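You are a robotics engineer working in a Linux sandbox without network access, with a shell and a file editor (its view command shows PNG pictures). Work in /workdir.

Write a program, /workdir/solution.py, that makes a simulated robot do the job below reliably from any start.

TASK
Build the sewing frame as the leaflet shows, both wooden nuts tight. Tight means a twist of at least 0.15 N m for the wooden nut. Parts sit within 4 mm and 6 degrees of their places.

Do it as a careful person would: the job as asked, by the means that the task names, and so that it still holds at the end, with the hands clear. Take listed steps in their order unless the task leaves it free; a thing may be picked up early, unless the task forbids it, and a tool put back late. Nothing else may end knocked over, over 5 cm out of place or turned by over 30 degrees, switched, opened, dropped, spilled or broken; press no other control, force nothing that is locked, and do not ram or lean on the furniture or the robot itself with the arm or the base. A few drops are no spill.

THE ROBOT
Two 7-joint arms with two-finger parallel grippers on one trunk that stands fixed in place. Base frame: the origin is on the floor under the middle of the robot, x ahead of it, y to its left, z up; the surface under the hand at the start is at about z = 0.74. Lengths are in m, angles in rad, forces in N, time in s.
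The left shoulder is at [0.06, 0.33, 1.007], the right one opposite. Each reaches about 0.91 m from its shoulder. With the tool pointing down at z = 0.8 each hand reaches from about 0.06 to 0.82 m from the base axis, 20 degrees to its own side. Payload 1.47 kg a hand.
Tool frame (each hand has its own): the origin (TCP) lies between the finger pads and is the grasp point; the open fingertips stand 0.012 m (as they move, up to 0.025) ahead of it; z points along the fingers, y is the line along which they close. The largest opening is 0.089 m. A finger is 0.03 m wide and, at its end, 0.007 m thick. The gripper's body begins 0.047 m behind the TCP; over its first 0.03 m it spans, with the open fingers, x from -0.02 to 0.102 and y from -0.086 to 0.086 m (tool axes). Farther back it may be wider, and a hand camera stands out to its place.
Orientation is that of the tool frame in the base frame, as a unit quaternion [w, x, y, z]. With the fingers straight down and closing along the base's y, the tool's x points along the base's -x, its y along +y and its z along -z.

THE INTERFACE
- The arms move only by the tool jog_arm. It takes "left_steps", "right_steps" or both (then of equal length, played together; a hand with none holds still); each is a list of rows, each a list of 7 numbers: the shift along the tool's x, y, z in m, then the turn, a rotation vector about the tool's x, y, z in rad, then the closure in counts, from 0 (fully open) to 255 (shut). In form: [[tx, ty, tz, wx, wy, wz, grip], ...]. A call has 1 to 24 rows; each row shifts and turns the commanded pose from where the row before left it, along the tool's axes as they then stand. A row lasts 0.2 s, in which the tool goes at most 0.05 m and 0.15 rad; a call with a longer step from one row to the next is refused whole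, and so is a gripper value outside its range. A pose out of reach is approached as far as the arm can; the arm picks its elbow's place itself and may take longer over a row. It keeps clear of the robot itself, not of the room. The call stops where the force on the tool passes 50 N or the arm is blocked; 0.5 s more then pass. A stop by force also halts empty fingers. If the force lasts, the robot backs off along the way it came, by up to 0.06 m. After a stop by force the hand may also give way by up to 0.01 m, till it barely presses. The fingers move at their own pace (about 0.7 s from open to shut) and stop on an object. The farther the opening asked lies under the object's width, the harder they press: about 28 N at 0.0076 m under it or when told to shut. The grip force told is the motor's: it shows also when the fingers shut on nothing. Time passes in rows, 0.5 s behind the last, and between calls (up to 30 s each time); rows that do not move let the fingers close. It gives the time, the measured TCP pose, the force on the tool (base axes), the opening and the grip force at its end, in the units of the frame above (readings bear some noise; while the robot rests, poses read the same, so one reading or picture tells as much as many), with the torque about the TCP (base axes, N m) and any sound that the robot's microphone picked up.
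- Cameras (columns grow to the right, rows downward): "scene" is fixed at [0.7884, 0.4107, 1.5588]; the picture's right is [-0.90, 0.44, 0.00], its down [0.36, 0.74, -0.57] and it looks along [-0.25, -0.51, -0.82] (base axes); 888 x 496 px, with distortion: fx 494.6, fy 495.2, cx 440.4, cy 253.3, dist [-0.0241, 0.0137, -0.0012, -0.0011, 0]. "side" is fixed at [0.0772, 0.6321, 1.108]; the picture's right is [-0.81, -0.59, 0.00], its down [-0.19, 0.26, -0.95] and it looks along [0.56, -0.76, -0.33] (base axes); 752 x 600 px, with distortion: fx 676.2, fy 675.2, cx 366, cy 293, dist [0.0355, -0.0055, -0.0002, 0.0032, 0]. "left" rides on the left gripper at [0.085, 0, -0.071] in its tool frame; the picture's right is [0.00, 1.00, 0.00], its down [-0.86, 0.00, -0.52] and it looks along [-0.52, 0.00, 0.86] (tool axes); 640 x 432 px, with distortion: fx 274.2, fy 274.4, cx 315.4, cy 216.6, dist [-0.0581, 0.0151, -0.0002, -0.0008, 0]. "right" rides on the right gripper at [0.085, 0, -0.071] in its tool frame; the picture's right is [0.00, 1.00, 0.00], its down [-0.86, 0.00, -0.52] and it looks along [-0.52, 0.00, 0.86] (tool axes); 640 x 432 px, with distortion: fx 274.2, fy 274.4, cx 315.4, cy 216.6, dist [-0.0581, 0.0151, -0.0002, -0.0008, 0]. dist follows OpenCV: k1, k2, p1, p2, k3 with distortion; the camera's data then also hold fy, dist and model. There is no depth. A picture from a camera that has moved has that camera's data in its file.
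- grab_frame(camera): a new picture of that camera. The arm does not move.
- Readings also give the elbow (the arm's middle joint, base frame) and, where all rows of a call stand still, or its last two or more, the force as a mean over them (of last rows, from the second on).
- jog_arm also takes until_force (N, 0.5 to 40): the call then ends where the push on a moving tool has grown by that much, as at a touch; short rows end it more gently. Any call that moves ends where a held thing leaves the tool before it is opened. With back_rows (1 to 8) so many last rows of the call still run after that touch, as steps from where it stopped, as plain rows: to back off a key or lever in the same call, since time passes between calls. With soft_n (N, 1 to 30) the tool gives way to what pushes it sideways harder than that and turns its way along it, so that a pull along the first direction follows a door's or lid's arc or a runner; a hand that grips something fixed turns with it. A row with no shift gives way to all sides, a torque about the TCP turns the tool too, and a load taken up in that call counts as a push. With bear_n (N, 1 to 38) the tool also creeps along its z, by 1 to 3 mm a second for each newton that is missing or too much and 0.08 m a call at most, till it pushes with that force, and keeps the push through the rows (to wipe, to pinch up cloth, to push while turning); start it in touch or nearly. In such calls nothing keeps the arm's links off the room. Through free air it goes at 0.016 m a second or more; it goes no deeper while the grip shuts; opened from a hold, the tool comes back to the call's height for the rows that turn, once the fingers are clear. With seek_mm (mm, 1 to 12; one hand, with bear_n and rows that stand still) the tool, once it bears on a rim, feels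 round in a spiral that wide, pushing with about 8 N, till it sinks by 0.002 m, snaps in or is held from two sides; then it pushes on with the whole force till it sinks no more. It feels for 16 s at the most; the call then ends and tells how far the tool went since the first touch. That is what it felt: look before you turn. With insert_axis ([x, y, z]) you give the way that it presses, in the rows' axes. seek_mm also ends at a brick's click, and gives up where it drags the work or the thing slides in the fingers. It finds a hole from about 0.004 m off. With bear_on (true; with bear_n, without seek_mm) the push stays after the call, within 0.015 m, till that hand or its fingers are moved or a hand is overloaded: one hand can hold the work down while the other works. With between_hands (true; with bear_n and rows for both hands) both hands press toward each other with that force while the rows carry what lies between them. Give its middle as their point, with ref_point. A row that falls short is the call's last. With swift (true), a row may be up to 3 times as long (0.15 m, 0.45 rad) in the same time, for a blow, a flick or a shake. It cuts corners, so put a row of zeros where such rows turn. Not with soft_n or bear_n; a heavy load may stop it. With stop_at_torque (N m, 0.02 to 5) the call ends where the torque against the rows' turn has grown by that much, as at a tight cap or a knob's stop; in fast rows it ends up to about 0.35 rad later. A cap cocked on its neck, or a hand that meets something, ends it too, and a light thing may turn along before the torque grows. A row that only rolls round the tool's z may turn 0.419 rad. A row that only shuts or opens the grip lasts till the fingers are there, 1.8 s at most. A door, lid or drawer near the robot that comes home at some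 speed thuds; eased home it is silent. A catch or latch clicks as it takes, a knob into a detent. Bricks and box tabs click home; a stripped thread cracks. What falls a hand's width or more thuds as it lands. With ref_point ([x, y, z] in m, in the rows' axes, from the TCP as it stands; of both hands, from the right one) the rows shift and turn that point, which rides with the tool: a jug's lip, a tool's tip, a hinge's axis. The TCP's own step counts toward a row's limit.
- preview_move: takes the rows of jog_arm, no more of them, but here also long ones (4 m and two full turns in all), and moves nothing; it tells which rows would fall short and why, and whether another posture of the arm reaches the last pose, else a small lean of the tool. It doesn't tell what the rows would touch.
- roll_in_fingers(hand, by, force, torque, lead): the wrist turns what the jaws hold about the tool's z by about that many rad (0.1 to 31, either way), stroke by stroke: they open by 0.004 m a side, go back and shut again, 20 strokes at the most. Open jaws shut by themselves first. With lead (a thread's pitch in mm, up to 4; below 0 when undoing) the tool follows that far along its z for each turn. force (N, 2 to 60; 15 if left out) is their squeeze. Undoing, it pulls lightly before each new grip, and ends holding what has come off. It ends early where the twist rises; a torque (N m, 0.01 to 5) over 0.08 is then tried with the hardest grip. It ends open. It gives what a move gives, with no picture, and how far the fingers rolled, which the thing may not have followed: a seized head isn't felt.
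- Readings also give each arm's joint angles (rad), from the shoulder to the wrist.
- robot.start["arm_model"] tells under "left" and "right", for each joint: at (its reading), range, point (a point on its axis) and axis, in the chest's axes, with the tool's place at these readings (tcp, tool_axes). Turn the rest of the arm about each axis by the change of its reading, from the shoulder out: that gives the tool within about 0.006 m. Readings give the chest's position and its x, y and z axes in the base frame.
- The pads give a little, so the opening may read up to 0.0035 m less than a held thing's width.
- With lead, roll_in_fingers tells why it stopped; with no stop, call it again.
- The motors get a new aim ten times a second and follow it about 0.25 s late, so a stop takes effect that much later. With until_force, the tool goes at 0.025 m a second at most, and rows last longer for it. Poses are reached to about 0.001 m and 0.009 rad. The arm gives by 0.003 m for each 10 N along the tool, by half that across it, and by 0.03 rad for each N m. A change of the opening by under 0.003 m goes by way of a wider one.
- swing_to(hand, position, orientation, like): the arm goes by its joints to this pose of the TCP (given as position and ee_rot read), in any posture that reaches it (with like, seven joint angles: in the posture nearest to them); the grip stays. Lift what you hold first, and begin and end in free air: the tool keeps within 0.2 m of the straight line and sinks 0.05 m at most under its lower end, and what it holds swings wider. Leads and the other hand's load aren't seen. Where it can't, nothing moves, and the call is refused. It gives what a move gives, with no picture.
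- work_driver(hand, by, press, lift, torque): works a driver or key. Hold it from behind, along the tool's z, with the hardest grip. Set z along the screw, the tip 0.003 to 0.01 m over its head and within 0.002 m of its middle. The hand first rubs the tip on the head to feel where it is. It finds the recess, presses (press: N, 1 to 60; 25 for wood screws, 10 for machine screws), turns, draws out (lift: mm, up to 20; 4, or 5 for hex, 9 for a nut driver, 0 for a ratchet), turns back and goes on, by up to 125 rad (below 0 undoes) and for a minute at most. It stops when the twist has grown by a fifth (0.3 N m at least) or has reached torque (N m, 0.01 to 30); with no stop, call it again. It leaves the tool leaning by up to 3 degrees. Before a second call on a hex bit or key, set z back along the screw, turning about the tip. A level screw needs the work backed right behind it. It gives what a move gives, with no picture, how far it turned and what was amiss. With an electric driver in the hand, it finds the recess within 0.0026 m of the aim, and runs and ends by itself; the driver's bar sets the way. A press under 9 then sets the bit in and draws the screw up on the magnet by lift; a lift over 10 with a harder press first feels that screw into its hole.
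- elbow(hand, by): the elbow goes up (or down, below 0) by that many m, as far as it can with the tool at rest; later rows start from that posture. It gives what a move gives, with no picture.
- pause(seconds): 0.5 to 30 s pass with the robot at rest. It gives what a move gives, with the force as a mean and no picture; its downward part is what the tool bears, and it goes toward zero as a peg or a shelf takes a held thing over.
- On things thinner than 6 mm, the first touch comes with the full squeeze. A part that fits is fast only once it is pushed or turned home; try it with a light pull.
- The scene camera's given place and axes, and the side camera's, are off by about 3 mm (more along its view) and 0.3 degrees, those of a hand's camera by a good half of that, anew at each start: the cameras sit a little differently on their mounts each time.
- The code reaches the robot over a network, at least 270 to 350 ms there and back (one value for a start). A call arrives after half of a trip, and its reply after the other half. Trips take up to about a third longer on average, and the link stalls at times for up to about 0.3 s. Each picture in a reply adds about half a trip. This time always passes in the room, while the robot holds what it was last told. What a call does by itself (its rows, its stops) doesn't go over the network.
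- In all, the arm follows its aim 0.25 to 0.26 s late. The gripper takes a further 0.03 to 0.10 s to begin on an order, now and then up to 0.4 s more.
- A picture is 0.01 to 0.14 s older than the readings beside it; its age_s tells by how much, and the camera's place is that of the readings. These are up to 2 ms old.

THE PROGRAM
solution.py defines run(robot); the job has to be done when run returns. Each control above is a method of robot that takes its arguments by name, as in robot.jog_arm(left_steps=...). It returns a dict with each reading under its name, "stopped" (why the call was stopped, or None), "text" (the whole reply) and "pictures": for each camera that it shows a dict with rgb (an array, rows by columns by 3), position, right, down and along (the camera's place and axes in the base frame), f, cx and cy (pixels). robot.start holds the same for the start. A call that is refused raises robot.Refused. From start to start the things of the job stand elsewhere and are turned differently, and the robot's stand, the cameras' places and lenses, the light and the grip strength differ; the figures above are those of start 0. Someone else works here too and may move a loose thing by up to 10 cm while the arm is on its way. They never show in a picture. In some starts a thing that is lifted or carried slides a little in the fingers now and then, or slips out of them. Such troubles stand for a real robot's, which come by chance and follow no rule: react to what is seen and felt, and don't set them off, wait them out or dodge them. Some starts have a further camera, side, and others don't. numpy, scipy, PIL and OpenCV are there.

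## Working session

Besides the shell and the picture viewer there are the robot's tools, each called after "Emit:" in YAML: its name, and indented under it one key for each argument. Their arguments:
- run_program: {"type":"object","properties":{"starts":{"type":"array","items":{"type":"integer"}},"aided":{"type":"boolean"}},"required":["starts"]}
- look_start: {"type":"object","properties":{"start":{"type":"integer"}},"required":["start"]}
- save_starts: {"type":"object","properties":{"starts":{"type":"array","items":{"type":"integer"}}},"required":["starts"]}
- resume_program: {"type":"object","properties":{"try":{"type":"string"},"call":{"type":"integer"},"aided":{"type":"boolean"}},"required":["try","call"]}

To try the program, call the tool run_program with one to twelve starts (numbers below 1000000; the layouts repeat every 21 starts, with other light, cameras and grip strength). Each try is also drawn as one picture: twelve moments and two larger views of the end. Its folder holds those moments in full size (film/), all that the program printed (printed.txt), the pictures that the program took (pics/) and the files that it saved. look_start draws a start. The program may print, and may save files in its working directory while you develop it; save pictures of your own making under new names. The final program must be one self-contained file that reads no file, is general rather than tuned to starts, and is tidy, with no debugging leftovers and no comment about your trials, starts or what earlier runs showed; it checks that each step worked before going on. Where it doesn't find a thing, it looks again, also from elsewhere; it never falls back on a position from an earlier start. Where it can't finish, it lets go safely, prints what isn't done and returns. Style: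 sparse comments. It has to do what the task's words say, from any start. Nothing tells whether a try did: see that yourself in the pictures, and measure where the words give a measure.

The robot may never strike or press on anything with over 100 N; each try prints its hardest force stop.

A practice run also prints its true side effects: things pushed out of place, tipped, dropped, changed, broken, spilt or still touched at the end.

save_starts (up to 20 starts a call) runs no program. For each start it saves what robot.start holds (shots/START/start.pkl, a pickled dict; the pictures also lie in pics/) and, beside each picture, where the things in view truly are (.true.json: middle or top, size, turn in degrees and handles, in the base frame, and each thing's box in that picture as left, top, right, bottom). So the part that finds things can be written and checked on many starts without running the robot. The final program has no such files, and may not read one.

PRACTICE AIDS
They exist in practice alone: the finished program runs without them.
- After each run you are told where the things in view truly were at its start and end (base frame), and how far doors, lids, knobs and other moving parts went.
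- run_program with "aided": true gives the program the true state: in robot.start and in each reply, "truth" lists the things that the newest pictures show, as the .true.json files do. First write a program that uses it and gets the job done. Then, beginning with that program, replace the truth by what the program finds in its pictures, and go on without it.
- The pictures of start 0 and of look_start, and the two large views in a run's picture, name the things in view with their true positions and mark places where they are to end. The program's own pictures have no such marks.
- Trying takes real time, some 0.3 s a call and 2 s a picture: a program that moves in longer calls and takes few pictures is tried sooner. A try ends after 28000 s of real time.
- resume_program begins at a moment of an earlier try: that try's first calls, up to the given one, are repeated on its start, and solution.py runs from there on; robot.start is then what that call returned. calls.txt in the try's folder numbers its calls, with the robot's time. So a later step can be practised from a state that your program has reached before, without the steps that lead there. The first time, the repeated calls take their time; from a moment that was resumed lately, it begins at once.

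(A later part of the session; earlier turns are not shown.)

Emit:
run_program:
  starts: [42,43,44,45,46,47,48,49,50,51,52]
  aided: true

```text
start 42: the program ran to its end; ended at 16 s after 8 calls; force stops 0; side effects: none; picture: runs/006_start42/film.png
truly, at the start (base frame, m): frame bed middle [0.61, -0.019, 0.755], turned -89.0 degrees; upright middle [0.752, -0.016, 0.828], turned -149.0 degrees; upright middle [0.779, 0.229, 0.828], turned 9.0 degrees; crossbar middle [0.493, -0.023, 0.748], turned -88.0 degrees; gate strip middle [0.421, 0.046, 0.751], turned 93.0 degrees; sewing key middle [0.443, -0.25, 0.777], turned -84.0 degrees; cord peg middle [0.731, -0.083, 0.763], turned -124.0 degrees; sewing key middle [0.487, -0.245, 0.777], turned -84.0 degrees; cord peg middle [0.569, -0.325, 0.763], turned -122.0 degrees; sewing key middle [0.53, -0.24, 0.777], turned -84.0 degrees; cord peg middle [0.588, -0.202, 0.77], turned 84.0 degrees; wooden nut middle [0.474, 0.167, 0.747], turned -144.0 degrees; wooden nut middle [0.46, 0.244, 0.747], turned 35.0 degrees; peg block middle [0.552, -0.238, 0.757], turned -84.0 degrees; upright block middle [0.645, 0.185, 0.755], turned -90.0 degrees; miniature book middle [0.585, 0.315, 0.749], turned -87.0 degrees
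truly, at the end (base frame, m): frame bed middle [0.61, -0.019, 0.755], turned -89.0 degrees; upright middle [0.752, -0.016, 0.828], turned -149.0 degrees; upright middle [0.779, 0.229, 0.828], turned 9.0 degrees; crossbar middle [0.493, -0.023, 0.748], turned -88.0 degrees; gate strip middle [0.421, 0.046, 0.751], turned 93.0 degrees; sewing key middle [0.443, -0.25, 0.777], turned -84.0 degrees; cord peg middle [0.731, -0.083, 0.763], turned -124.0 degrees; sewing key middle [0.487, -0.245, 0.777], turned -84.0 degrees; cord peg middle [0.569, -0.325, 0.763], turned -122.0 degrees; sewing key middle [0.53, -0.24, 0.777], turned -84.0 degrees; cord peg middle [0.588, -0.202, 0.77], turned 84.0 degrees; wooden nut middle [0.474, 0.167, 0.747], turned -144.0 degrees; wooden nut middle [0.46, 0.244, 0.747], turned 35.0 degrees; upright block middle [0.645, 0.185, 0.755], turned -90.0 degrees; peg block middle [0.552, -0.238, 0.757], turned -84.0 degrees; miniature book middle [0.585, 0.315, 0.749], turned -87.0 degrees
swing left [ 0.42 -0.43  0.    2.4  -0.19  0.86  0.52] [0.389, -0.428, 0.03, 2.398, -0.171, 0.86, 0.511] None
swing right [ 0.32 -0.48  0.    2.44 -0.14  0.85  0.4 ] [0.34, -0.48, -0.016, 2.44, -0.155, 0.857, 0.407] None

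start 43: the program ran to its end; ended at 14 s after 8 calls; force stops 0; side effects: none; picture: runs/006_start43/film.png
truly, at the start (base frame, m): frame bed middle [0.64, -0.071, 0.755], turned -96.0 degrees; upright middle [0.494, 0.227, 0.828], turned 176.0 degrees; upright middle [0.646, 0.201, 0.828], turned -25.0 degrees; crossbar middle [0.504, -0.081, 0.748], turned -86.0 degrees; gate strip middle [0.448, -0.153, 0.751], turned -85.0 degrees; sewing key middle [0.475, -0.29, 0.777], turned -90.0 degrees; cord peg middle [0.667, -0.26, 0.771], turned -174.0 degrees; sewing key middle [0.519, -0.29, 0.777], turned -90.0 degrees; cord peg middle [0.655, -0.363, 0.763], turned 81.0 degrees; sewing key middle [0.563, -0.29, 0.777], turned -90.0 degrees; cord peg middle [0.512, -0.245, 0.763], turned 48.0 degrees; wooden nut middle [0.48, 0.139, 0.747], turned 175.0 degrees; wooden nut middle [0.432, -0.004, 0.747], turned 132.0 degrees; peg block middle [0.585, -0.29, 0.757], turned -90.0 degrees; upright block middle [0.645, 0.135, 0.755], turned -90.0 degrees
truly, at the end (base frame, m): frame bed middle [0.64, -0.071, 0.755], turned -96.0 degrees; upright middle [0.494, 0.227, 0.828], turned 176.0 degrees; upright middle [0.646, 0.201, 0.828], turned -25.0 degrees; crossbar middle [0.504, -0.081, 0.748], turned -86.0 degrees; gate strip middle [0.448, -0.153, 0.751], turned -85.0 degrees; sewing key middle [0.475, -0.29, 0.777], turned -90.0 degrees; cord peg middle [0.667, -0.26, 0.771], turned -174.0 degrees; sewing key middle [0.519, -0.29, 0.777], turned -90.0 degrees; cord peg middle [0.655, -0.363, 0.763], turned 81.0 degrees; sewing key middle [0.563, -0.29, 0.777], turned -90.0 degrees; cord peg middle [0.512, -0.245, 0.763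], turned 48.0 degrees; wooden nut middle [0.48, 0.139, 0.747], turned 175.0 degrees; wooden nut middle [0.432, -0.004, 0.747], turned 132.0 degrees; upright block middle [0.645, 0.135, 0.755], turned -90.0 degrees; peg block middle [0.585, -0.29, 0.757], turned -90.0 degrees; frame leaflet middle [0.84, -0.104, 0.873], turned -90.0 degrees
swing left [ 0.51 -0.25  0.    2.24 -0.22  0.85  0.63] [0.471, -0.251, 0.033, 2.239, -0.216, 0.857, 0.621] None
swing right [ 0.16 -0.42  0.    2.4  -0.07  0.82  0.2 ] [0.182, -0.421, -0.019, 2.403, -0.087, 0.812, 0.213] None

start 44: the program ran to its end; ended at 16 s after 8 calls; force stops 0; side effects: none; picture: runs/006_start44/film.png
truly, at the start (base frame, m): frame bed middle [0.424, -0.024, 0.755], turned -88.0 degrees; upright middle [0.54, 0.049, 0.828], turned -9.0 degrees; upright middle [0.555, 0.301, 0.828], turned -103.0 degrees; crossbar middle [0.308, 0.004, 0.748], turned -89.0 degrees; gate strip middle [0.224, 0.072, 0.751], turned -80.0 degrees; sewing key middle [0.247, -0.267, 0.777], turned -86.0 degrees; cord peg middle [0.616, -0.316, 0.763], turned -75.0 degrees; sewing key middle [0.291, -0.264, 0.777], turned -86.0 degrees; cord peg middle [0.32, -0.164, 0.763], turned -98.0 degrees; sewing key middle [0.334, -0.261, 0.777], turned -86.0 degrees; cord peg middle [0.242, -0.145, 0.763], turned 143.0 degrees; wooden nut middle [0.286, 0.272, 0.747], turned 164.0 degrees; wooden nut middle [0.302, 0.183, 0.747], turned -75.0 degrees; upright block middle [0.445, 0.185, 0.755], turned -90.0 degrees; peg block middle [0.356, -0.26, 0.757], turned -86.0 degrees; frame leaflet middle [0.685, -0.018, 0.873], turned -90.0 degrees
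truly, at the end (base frame, m): frame bed middle [0.424, -0.024, 0.755], turned -88.0 degrees; upright middle [0.54, 0.049, 0.828], turned -9.0 degrees; upright middle [0.555, 0.301, 0.828], turned -103.0 degrees; crossbar middle [0.308, 0.004, 0.748], turned -89.0 degrees; gate strip middle [0.224, 0.072, 0.751], turned -80.0 degrees; sewing key middle [0.247, -0.267, 0.777], turned -86.0 degrees; cord peg middle [0.616, -0.316, 0.763], turned -75.0 degrees; sewing key middle [0.291, -0.264, 0.777], turned -86.0 degrees; cord peg middle [0.32, -0.164, 0.763], turned -98.0 degrees; sewing key middle [0.334, -0.261, 0.777], turned -86.0 degrees; cord peg middle [0.242, -0.145, 0.763], turned 143.0 degrees; wooden nut middle [0.286, 0.272, 0.747], turned 164.0 degrees; wooden nut middle [0.302, 0.183, 0.747], turned -75.0 degrees; upright block middle [0.445, 0.185, 0.755], turned -90.0 degrees; peg block middle [0.356, -0.26, 0.757], turned -86.0 degrees; miniature book middle [0.385, 0.315, 0.749], turned -87.0 degrees
swing left [ 0.86 -1.04  0.    2.72 -0.28  1.24  0.92] [0.864, -1.04, -0.003, 2.719, -0.281, 1.239, 0.927] None
swing right [ 0.68 -1.2   0.    2.78 -0.23  1.29  0.71] [0.649, -1.199, 0.012, 2.782, -0.202, 1.283, 0.686] None

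start 45: the program ran to its end; ended at 15 s after 8 calls; force stops 0; side effects: none; picture: runs/006_start45/film.png
truly, at the start (base frame, m): frame bed middle [0.715, -0.13, 0.755], turned -90.0 degrees; upright middle [0.829, -0.078, 0.828], turned 46.0 degrees; upright middle [0.588, 0.101, 0.828], turned 162.0 degrees; crossbar middle [0.614, -0.11, 0.748], turned -92.0 degrees; gate strip middle [0.53, -0.136, 0.751], turned -90.0 degrees; sewing key middle [0.575, -0.34, 0.777], turned -90.0 degrees; cord peg middle [0.554, -0.255, 0.763], turned -72.0 degrees; sewing key middle [0.619, -0.34, 0.777], turned -90.0 degrees; cord peg middle [0.544, -0.419, 0.763], turned -2.0 degrees; sewing key middle [0.663, -0.34, 0.777], turned -90.0 degrees; cord peg middle [0.582, -0.396, 0.763], turned -179.0 degrees; wooden nut middle [0.552, 0.03, 0.747], turned 124.0 degrees; wooden nut middle [0.559, 0.199, 0.747], turned 125.0 degrees; miniature book middle [0.685, 0.215, 0.749], turned -87.0 degrees; brown mailer right inner wall middle [0.635, 0.319, 0.741], turned to -0.0 degrees (shut 90.0, open 0.0); brown mailer right front ear middle [0.556, 0.392, 0.741], turned to -0.0 degrees (shut 90.0, open 0.0)
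truly, at the end (base frame, m): frame bed middle [0.715, -0.13, 0.755], turned -90.0 degrees; upright middle [0.829, -0.078, 0.828], turned 46.0 degrees; upright middle [0.588, 0.101, 0.828], turned 162.0 degrees; crossbar middle [0.614, -0.11, 0.748], turned -92.0 degrees; gate strip middle [0.53, -0.136, 0.751], turned -90.0 degrees; sewing key middle [0.575, -0.34, 0.777], turned -90.0 degrees; cord peg middle [0.554, -0.255, 0.763], turned -72.0 degrees; sewing key middle [0.619, -0.34, 0.777], turned -90.0 degrees; cord peg middle [0.544, -0.419, 0.763], turned -2.0 degrees; sewing key middle [0.663, -0.34, 0.777], turned -90.0 degrees; cord peg middle [0.582, -0.396, 0.763], turned -179.0 degrees; wooden nut middle [0.552, 0.03, 0.747], turned 124.0 degrees; wooden nut middle [0.559, 0.199, 0.747], turned 125.0 degrees; upright block middle [0.745, 0.085, 0.755], turned -90.0 degrees; peg block middle [0.685, -0.34, 0.757], turned -90.0 degrees; miniature book middle [0.685, 0.215, 0.749], turned -87.0 degrees
truly, parts that move: brown mailer right inner wall turns from 90 (shut) to 0 (open) degrees: -0 at the start, -0 to -0 on the way, -0 at the end; brown mailer right front ear turns from 90 (shut) to 0 (open) degrees: -0 at the start, -0 to -0 on the way, -0 at the end
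swing left [ 0.54  0.06  0.    1.9  -0.23  0.88  0.66] [0.609, 0.065, -0.072, 1.902, -0.227, 0.881, 0.654] None
swing right [ 0.   -0.18  0.    2.18 -0.    0.78  0.  ] [0.021, -0.175, -0.021, 2.18, -0.005, 0.789, 0.005] None

start 46: the program ran to its end; ended at 15 s after 8 calls; force stops 0; side effects: none; picture: runs/006_start46/film.png
truly, at the start (base frame, m): frame bed middle [0.616, -0.047, 0.755], turned -91.0 degrees; upright middle [0.759, -0.098, 0.828], turned -94.0 degrees; upright middle [0.758, 0.191, 0.828], turned -66.0 degrees; crossbar middle [0.497, -0.063, 0.748], turned -94.0 degrees; gate strip middle [0.448, 0.028, 0.751], turned 89.0 degrees; sewing key middle [0.427, -0.26, 0.777], turned -91.0 degrees; cord peg middle [0.417, -0.209, 0.763], turned -8.0 degrees; sewing key middle [0.471, -0.261, 0.777], turned -91.0 degrees; cord peg middle [0.764, -0.312, 0.763], turned -156.0 degrees; sewing key middle [0.515, -0.262, 0.777], turned -91.0 degrees; cord peg middle [0.72, -0.326, 0.763], turned 57.0 degrees; wooden nut middle [0.454, 0.237, 0.747], turned -47.0 degrees; wooden nut middle [0.734, 0.069, 0.747], turned -15.0 degrees; upright block middle [0.645, 0.185, 0.755], turned -90.0 degrees; miniature book middle [0.585, 0.315, 0.749], turned -87.0 degrees; peg block middle [0.537, -0.263, 0.757], turned -91.0 degrees
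truly, at the end (base frame, m): frame bed middle [0.616, -0.047, 0.755], turned -91.0 degrees; upright middle [0.759, -0.098, 0.828], turned -94.0 degrees; upright middle [0.758, 0.191, 0.828], turned -66.0 degrees; crossbar middle [0.497, -0.063, 0.748], turned -94.0 degrees; gate strip middle [0.448, 0.028, 0.751], turned 89.0 degrees; sewing key middle [0.427, -0.26, 0.777], turned -91.0 degrees; cord peg middle [0.417, -0.209, 0.763], turned -8.0 degrees; sewing key middle [0.471, -0.261, 0.777], turned -91.0 degrees; cord peg middle [0.764, -0.312, 0.763], turned -156.0 degrees; sewing key middle [0.515, -0.262, 0.777], turned -91.0 degrees; cord peg middle [0.72, -0.326, 0.763], turned 57.0 degrees; wooden nut middle [0.454, 0.237, 0.747], turned -47.0 degrees; wooden nut middle [0.734, 0.069, 0.747], turned -15.0 degrees; upright block middle [0.645, 0.185, 0.755], turned -90.0 degrees; peg block middle [0.537, -0.263, 0.757], turned -91.0 degrees; miniature book middle [0.585, 0.315, 0.749], turned -87.0 degrees
swing left [ 0.48 -0.37  0.    2.34 -0.21  0.86  0.6 ] [0.449, -0.363, 0.03, 2.342, -0.194, 0.86, 0.585] None
swing right [ 0.24 -0.49  0.    2.45 -0.11  0.84  0.3 ] [0.234, -0.487, 0.003, 2.45, -0.103, 0.841, 0.293] None

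start 47: the program ran to its end; ended at 15 s after 8 calls; force stops 0; side effects: none; picture: runs/006_start47/film.png
truly, at the start (base frame, m): frame bed middle [0.65, -0.09, 0.755], turned -89.0 degrees; upright middle [0.727, 0.217, 0.828], turned -80.0 degrees; upright middle [0.496, 0.222, 0.828], turned -48.0 degrees; crossbar middle [0.548, -0.08, 0.748], turned -90.0 degrees; gate strip middle [0.474, -0.14, 0.751], turned -88.0 degrees; sewing key middle [0.494, -0.321, 0.777], turned -79.0 degrees; cord peg middle [0.789, -0.105, 0.763], turned -45.0 degrees; sewing key middle [0.537, -0.313, 0.777], turned -79.0 degrees; cord peg middle [0.589, -0.382, 0.763], turned 129.0 degrees; sewing key middle [0.581, -0.305, 0.777], turned -79.0 degrees; cord peg middle [0.806, -0.229, 0.763], turned 138.0 degrees; wooden nut middle [0.564, 0.129, 0.747], turned -30.0 degrees; wooden nut middle [0.486, 0.025, 0.747], turned -41.0 degrees; peg block middle [0.602, -0.3, 0.757], turned -79.0 degrees; cover of the sketches book middle [0.358, -0.665, 0.771], turned to -0.0 degrees (shut 0.0, open 178.0); notebook middle [0.356, -0.665, 0.764], turned 0.0 degrees
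truly, at the end (base frame, m): frame bed middle [0.65, -0.09, 0.755], turned -89.0 degrees; upright middle [0.727, 0.217, 0.828], turned -80.0 degrees; upright middle [0.496, 0.222, 0.828], turned -48.0 degrees; crossbar middle [0.548, -0.08, 0.748], turned -90.0 degrees; gate strip middle [0.474, -0.14, 0.751], turned -88.0 degrees; sewing key middle [0.494, -0.321, 0.777], turned -79.0 degrees; cord peg middle [0.789, -0.105, 0.763], turned -45.0 degrees; sewing key middle [0.537, -0.313, 0.777], turned -79.0 degrees; cord peg middle [0.589, -0.382, 0.763], turned 129.0 degrees; sewing key middle [0.581, -0.305, 0.777], turned -79.0 degrees; cord peg middle [0.806, -0.229, 0.763], turned 138.0 degrees; wooden nut middle [0.564, 0.129, 0.747], turned -30.0 degrees; wooden nut middle [0.486, 0.025, 0.747], turned -41.0 degrees; upright block middle [0.695, 0.135, 0.755], turned -90.0 degrees; peg block middle [0.602, -0.3, 0.757], turned -79.0 degrees; miniature book middle [0.635, 0.265, 0.749], turned -87.0 degrees
truly, parts that move: cover of the sketches book turns from 0 (shut) to 178 (open) degrees: -0 at the start, -0 to -0 on the way, -0 at the end
swing left [ 0.53 -0.19  0.    2.18 -0.23  0.86  0.66] [0.457, -0.188, 0.073, 2.182, -0.215, 0.857, 0.648] None
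swing right [ 0.11 -0.39  0.    2.38 -0.05  0.81  0.14] [0.096, -0.394, 0.009, 2.382, -0.047, 0.805, 0.129] None

start 48: the program ran to its end; ended at 15 s after 8 calls; force stops 0; side effects: none; picture: runs/006_start48/film.png
truly, at the start (base frame, m): frame bed middle [0.651, -0.079, 0.755], turned -91.0 degrees; upright middle [0.51, 0.143, 0.828], turned 129.0 degrees; upright middle [0.809, 0.158, 0.828], turned -147.0 degrees; crossbar middle [0.533, -0.082, 0.748], turned -91.0 degrees; gate strip middle [0.49, -0.08, 0.751], turned -90.0 degrees; sewing key middle [0.527, -0.28, 0.777], turned -92.0 degrees; cord peg middle [0.479, -0.21, 0.763], turned 25.0 degrees; sewing key middle [0.571, -0.281, 0.777], turned -92.0 degrees; cord peg middle [0.591, -0.342, 0.763], turned -18.0 degrees; sewing key middle [0.615, -0.282, 0.777], turned -92.0 degrees; cord peg middle [0.869, -0.311, 0.763], turned 31.0 degrees; wooden nut middle [0.583, 0.194, 0.747], turned -4.0 degrees; wooden nut middle [0.528, 0.262, 0.747], turned 55.0 degrees; peg block middle [0.637, -0.283, 0.757], turned -92.0 degrees
truly, at the end (base frame, m): frame bed middle [0.651, -0.079, 0.755], turned -91.0 degrees; upright middle [0.51, 0.143, 0.828], turned 129.0 degrees; upright middle [0.809, 0.158, 0.828], turned -147.0 degrees; crossbar middle [0.533, -0.082, 0.748], turned -91.0 degrees; gate strip middle [0.49, -0.08, 0.751], turned -90.0 degrees; sewing key middle [0.527, -0.28, 0.777], turned -92.0 degrees; cord peg middle [0.479, -0.21, 0.763], turned 25.0 degrees; sewing key middle [0.571, -0.281, 0.777], turned -92.0 degrees; cord peg middle [0.591, -0.342, 0.763], turned -18.0 degrees; sewing key middle [0.615, -0.282, 0.777], turned -92.0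 degrees; cord peg middle [0.869, -0.311, 0.763], turned 31.0 degrees; wooden nut middle [0.583, 0.194, 0.747], turned -4.0 degrees; wooden nut middle [0.528, 0.262, 0.747], turned 55.0 degrees; upright block middle [0.695, 0.135, 0.755], turned -90.0 degrees; peg block middle [0.637, -0.283, 0.757], turned -92.0 degrees; miniature book middle [0.635, 0.265, 0.749], turned -87.0 degrees
swing left [ 0.51 -0.21  0.    2.2  -0.22  0.85  0.63] [0.532, -0.206, -0.021, 2.197, -0.229, 0.855, 0.637] None
swing right [ 0.14 -0.39  0.    2.37 -0.06  0.81  0.17] [0.138, -0.386, -0.003, 2.374, -0.065, 0.808, 0.173] None

start 49: the program ran to its end; ended at 15 s after 8 calls; force stops 0; side effects: none; picture: runs/006_start49/film.png
truly, at the start (base frame, m): frame bed middle [0.635, -0.078, 0.755], turned -91.0 degrees; upright middle [0.744, 0.066, 0.828], turned -136.0 degrees; upright middle [0.684, 0.219, 0.828], turned -142.0 degrees; crossbar middle [0.495, -0.124, 0.748], turned -90.0 degrees; gate strip middle [0.421, 0.005, 0.751], turned -99.0 degrees; sewing key middle [0.461, -0.307, 0.777], turned -89.0 degrees; cord peg middle [0.539, -0.044, 0.763], turned 96.0 degrees; sewing key middle [0.505, -0.306, 0.777], turned -89.0 degrees; cord peg middle [0.729, -0.197, 0.763], turned -112.0 degrees; sewing key middle [0.549, -0.305, 0.777], turned -89.0 degrees; cord peg middle [0.491, -0.364, 0.763], turned 163.0 degrees; wooden nut middle [0.437, 0.146, 0.747], turned -97.0 degrees; wooden nut middle [0.512, 0.059, 0.747], turned -83.0 degrees; upright block middle [0.645, 0.135, 0.755], turned -90.0 degrees; miniature book middle [0.585, 0.265, 0.749], turned -87.0 degrees; peg block middle [0.571, -0.305, 0.757], turned -89.0 degrees
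truly, at the end (base frame, m): frame bed middle [0.635, -0.078, 0.755], turned -91.0 degrees; upright middle [0.744, 0.066, 0.828], turned -136.0 degrees; upright middle [0.684, 0.219, 0.828], turned -142.0 degrees; crossbar middle [0.495, -0.124, 0.748], turned -90.0 degrees; gate strip middle [0.421, 0.005, 0.751], turned -99.0 degrees; sewing key middle [0.461, -0.307, 0.777], turned -89.0 degrees; cord peg middle [0.539, -0.044, 0.763], turned 96.0 degrees; sewing key middle [0.505, -0.306, 0.777], turned -89.0 degrees; cord peg middle [0.729, -0.197, 0.763], turned -112.0 degrees; sewing key middle [0.549, -0.305, 0.777], turned -89.0 degrees; cord peg middle [0.491, -0.364, 0.763], turned 163.0 degrees; wooden nut middle [0.437, 0.146, 0.747], turned -97.0 degrees; wooden nut middle [0.512, 0.059, 0.747], turned -83.0 degrees; upright block middle [0.645, 0.135, 0.755], turned -90.0 degrees; peg block middle [0.571, -0.305, 0.757], turned -89.0 degrees; frame leaflet middle [0.888, -0.026, 0.873], turned -93.0 degrees
truly, parts that move: brown mailer right inner wall turns from 90 (shut) to 0 (open) degrees: -0 at the start, -0 to -0 on the way, -0 at the end
swing left [ 0.53 -0.25  0.    2.24 -0.23  0.86  0.65] [0.52, -0.255, 0.005, 2.244, -0.23, 0.855, 0.653] None
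swing right [ 0.14 -0.44  0.    2.42 -0.07  0.82  0.18] [0.143, -0.442, 0.0, 2.421, -0.066, 0.817, 0.178] None

start 50: the program ran to its end; ended at 16 s after 8 calls; force stops 0; side effects: none; picture: runs/006_start50/film.png
truly, at the start (base frame, m): frame bed middle [0.612, -0.14, 0.755], turned -93.0 degrees; upright middle [0.732, 0.007, 0.828], turned 105.0 degrees; upright middle [0.698, 0.213, 0.828], turned 41.0 degrees; crossbar middle [0.502, -0.113, 0.748], turned -93.0 degrees; gate strip middle [0.433, -0.079, 0.751], turned -81.0 degrees; sewing key middle [0.45, -0.364, 0.777], turned -85.0 degrees; cord peg middle [0.472, -0.284, 0.763], turned 37.0 degrees; sewing key middle [0.494, -0.361, 0.777], turned -85.0 degrees; cord peg middle [0.412, -0.197, 0.763], turned 46.0 degrees; sewing key middle [0.538, -0.357, 0.777], turned -85.0 degrees; cord peg middle [0.803, -0.337, 0.763], turned 61.0 degrees; wooden nut middle [0.509, 0.087, 0.747], turned 146.0 degrees; wooden nut middle [0.437, 0.09, 0.747], turned -43.0 degrees; upright block middle [0.645, 0.085, 0.755], turned -90.0 degrees; peg block middle [0.56, -0.355, 0.757], turned -85.0 degrees; miniature book middle [0.585, 0.215, 0.749], turned -87.0 degrees
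truly, at the end (base frame, m): frame bed middle [0.612, -0.14, 0.755], turned -93.0 degrees; upright middle [0.732, 0.007, 0.828], turned 105.0 degrees; upright middle [0.698, 0.213, 0.828], turned 41.0 degrees; crossbar middle [0.502, -0.113, 0.748], turned -93.0 degrees; gate strip middle [0.433, -0.079, 0.751], turned -81.0 degrees; sewing key middle [0.45, -0.364, 0.777], turned -85.0 degrees; cord peg middle [0.472, -0.284, 0.763], turned 37.0 degrees; sewing key middle [0.494, -0.361, 0.777], turned -85.0 degrees; cord peg middle [0.412, -0.197, 0.763], turned 46.0 degrees; sewing key middle [0.538, -0.357, 0.777], turned -85.0 degrees; cord peg middle [0.803, -0.337, 0.763], turned 61.0 degrees; wooden nut middle [0.509, 0.087, 0.747], turned 146.0 degrees; wooden nut middle [0.437, 0.09, 0.747], turned -43.0 degrees; upright block middle [0.645, 0.085, 0.755], turned -90.0 degrees; peg block middle [0.56, -0.355, 0.757], turned -85.0 degrees; frame leaflet middle [0.887, -0.066, 0.873], turned -87.0 degrees
swing left [ 0.68 -0.2   0.    2.18 -0.28  0.9   0.83] [0.6, -0.197, 0.077, 2.18, -0.26, 0.897, 0.812] None
swing right [-0.03 -0.54  0.    2.49  0.01  0.84 -0.04] [-0.031, -0.543, 0.002, 2.494, 0.016, 0.838, -0.038] None

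start 51: the program ran to its end; ended at 15 s after 8 calls; force stops 0; side effects: none; picture: runs/006_start51/film.png
truly, at the start (base frame, m): frame bed middle [0.517, -0.027, 0.755], turned -94.0 degrees; upright middle [0.387, 0.185, 0.828], turned 66.0 degrees; upright middle [0.369, 0.271, 0.828], turned -55.0 degrees; crossbar middle [0.395, -0.04, 0.748], turned -88.0 degrees; gate strip middle [0.337, -0.028, 0.751], turned -94.0 degrees; sewing key middle [0.406, -0.291, 0.777], turned -76.0 degrees; cord peg middle [0.333, -0.289, 0.763], turned 64.0 degrees; sewing key middle [0.449, -0.281, 0.777], turned -76.0 degrees; cord peg middle [0.657, -0.092, 0.763], turned -9.0 degrees; sewing key middle [0.492, -0.27, 0.777], turned -76.0 degrees; cord peg middle [0.6, -0.277, 0.77], turned -165.0 degrees; wooden nut middle [0.326, 0.1, 0.747], turned -138.0 degrees; wooden nut middle [0.644, 0.074, 0.747], turned -164.0 degrees; peg block middle [0.513, -0.265, 0.757], turned -76.0 degrees; upright block middle [0.545, 0.185, 0.755], turned -90.0 degrees; miniature book middle [0.485, 0.315, 0.749], turned -87.0 degrees
truly, at the end (base frame, m): frame bed middle [0.517, -0.027, 0.755], turned -94.0 degrees; upright middle [0.387, 0.185, 0.828], turned 66.0 degrees; upright middle [0.369, 0.271, 0.828], turned -55.0 degrees; crossbar middle [0.395, -0.04, 0.748], turned -88.0 degrees; gate strip middle [0.337, -0.028, 0.751], turned -94.0 degrees; sewing key middle [0.406, -0.291, 0.777], turned -76.0 degrees; cord peg middle [0.333, -0.289, 0.763], turned 64.0 degrees; sewing key middle [0.449, -0.281, 0.777], turned -76.0 degrees; cord peg middle [0.657, -0.092, 0.763], turned -9.0 degrees; sewing key middle [0.492, -0.27, 0.777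], turned -76.0 degrees; cord peg middle [0.6, -0.277, 0.77], turned -165.0 degrees; wooden nut middle [0.326, 0.1, 0.747], turned -138.0 degrees; wooden nut middle [0.644, 0.074, 0.747], turned -164.0 degrees; upright block middle [0.545, 0.185, 0.755], turned -90.0 degrees; peg block middle [0.513, -0.265, 0.757], turned -76.0 degrees; miniature book middle [0.485, 0.315, 0.749], turned -87.0 degrees
swing left [ 0.59 -0.73  0.    2.59 -0.23  0.99  0.69] [0.567, -0.726, 0.019, 2.588, -0.209, 0.993, 0.67] None
swing right [ 0.41 -0.84  0.    2.66 -0.16  1.01  0.48] [0.424, -0.845, -0.009, 2.662, -0.169, 1.007, 0.483] None

start 52: the program ran to its end; ended at 16 s after 8 calls; force stops 0; side effects: none; picture: runs/006_start52/film.png
truly, at the start (base frame, m): frame bed middle [0.705, -0.022, 0.755], turned -88.0 degrees; upright middle [0.81, 0.119, 0.828], turned 8.0 degrees; upright middle [0.839, 0.209, 0.828], turned 57.0 degrees; crossbar middle [0.596, -0.037, 0.748], turned -92.0 degrees; gate strip middle [0.548, -0.028, 0.751], turned -88.0 degrees; sewing key middle [0.617, -0.23, 0.777], turned -91.0 degrees; cord peg middle [0.564, -0.227, 0.763], turned -131.0 degrees; sewing key middle [0.661, -0.231, 0.777], turned -91.0 degrees; cord peg middle [0.839, 0.077, 0.763], turned -94.0 degrees; sewing key middle [0.705, -0.232, 0.777], turned -91.0 degrees; cord peg middle [0.519, -0.279, 0.763], turned -33.0 degrees; wooden nut middle [0.542, 0.256, 0.747], turned -10.0 degrees; wooden nut middle [0.627, 0.235, 0.747], turned 23.0 degrees; miniature book middle [0.685, 0.315, 0.749], turned -87.0 degrees; upright block middle [0.745, 0.185, 0.755], turned -90.0 degrees; brown mailer right inner wall middle [0.635, 0.419, 0.741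], turned to -0.0 degrees (shut 90.0, open 0.0)
truly, at the end (base frame, m): frame bed middle [0.705, -0.022, 0.755], turned -88.0 degrees; upright middle [0.81, 0.119, 0.828], turned 8.0 degrees; upright middle [0.839, 0.209, 0.828], turned 57.0 degrees; crossbar middle [0.596, -0.037, 0.748], turned -92.0 degrees; gate strip middle [0.548, -0.028, 0.751], turned -88.0 degrees; sewing key middle [0.617, -0.23, 0.777], turned -91.0 degrees; cord peg middle [0.564, -0.227, 0.763], turned -131.0 degrees; sewing key middle [0.661, -0.231, 0.777], turned -91.0 degrees; cord peg middle [0.839, 0.077, 0.763], turned -94.0 degrees; sewing key middle [0.705, -0.232, 0.777], turned -91.0 degrees; cord peg middle [0.519, -0.279, 0.763], turned -33.0 degrees; wooden nut middle [0.542, 0.256, 0.747], turned -10.0 degrees; wooden nut middle [0.627, 0.235, 0.747], turned 23.0 degrees; peg block middle [0.727, -0.233, 0.757], turned -91.0 degrees; upright block middle [0.745, 0.185, 0.755], turned -90.0 degrees; miniature book middle [0.685, 0.315, 0.749], turned -87.0 degrees
truly, parts that move: brown mailer right inner wall turns from 90 (shut) to 0 (open) degrees: -0 at the start, -0 to -0 on the way, -0 at the end
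swing left [ 0.34 -0.12  0.    2.12 -0.16  0.82  0.43] [0.316, -0.12, 0.024, 2.122, -0.155, 0.815, 0.428] None
swing right [ 0.25 -0.16  0.    2.17 -0.12  0.8   0.31] [0.297, -0.166, -0.049, 2.169, -0.129, 0.801, 0.323] None
```

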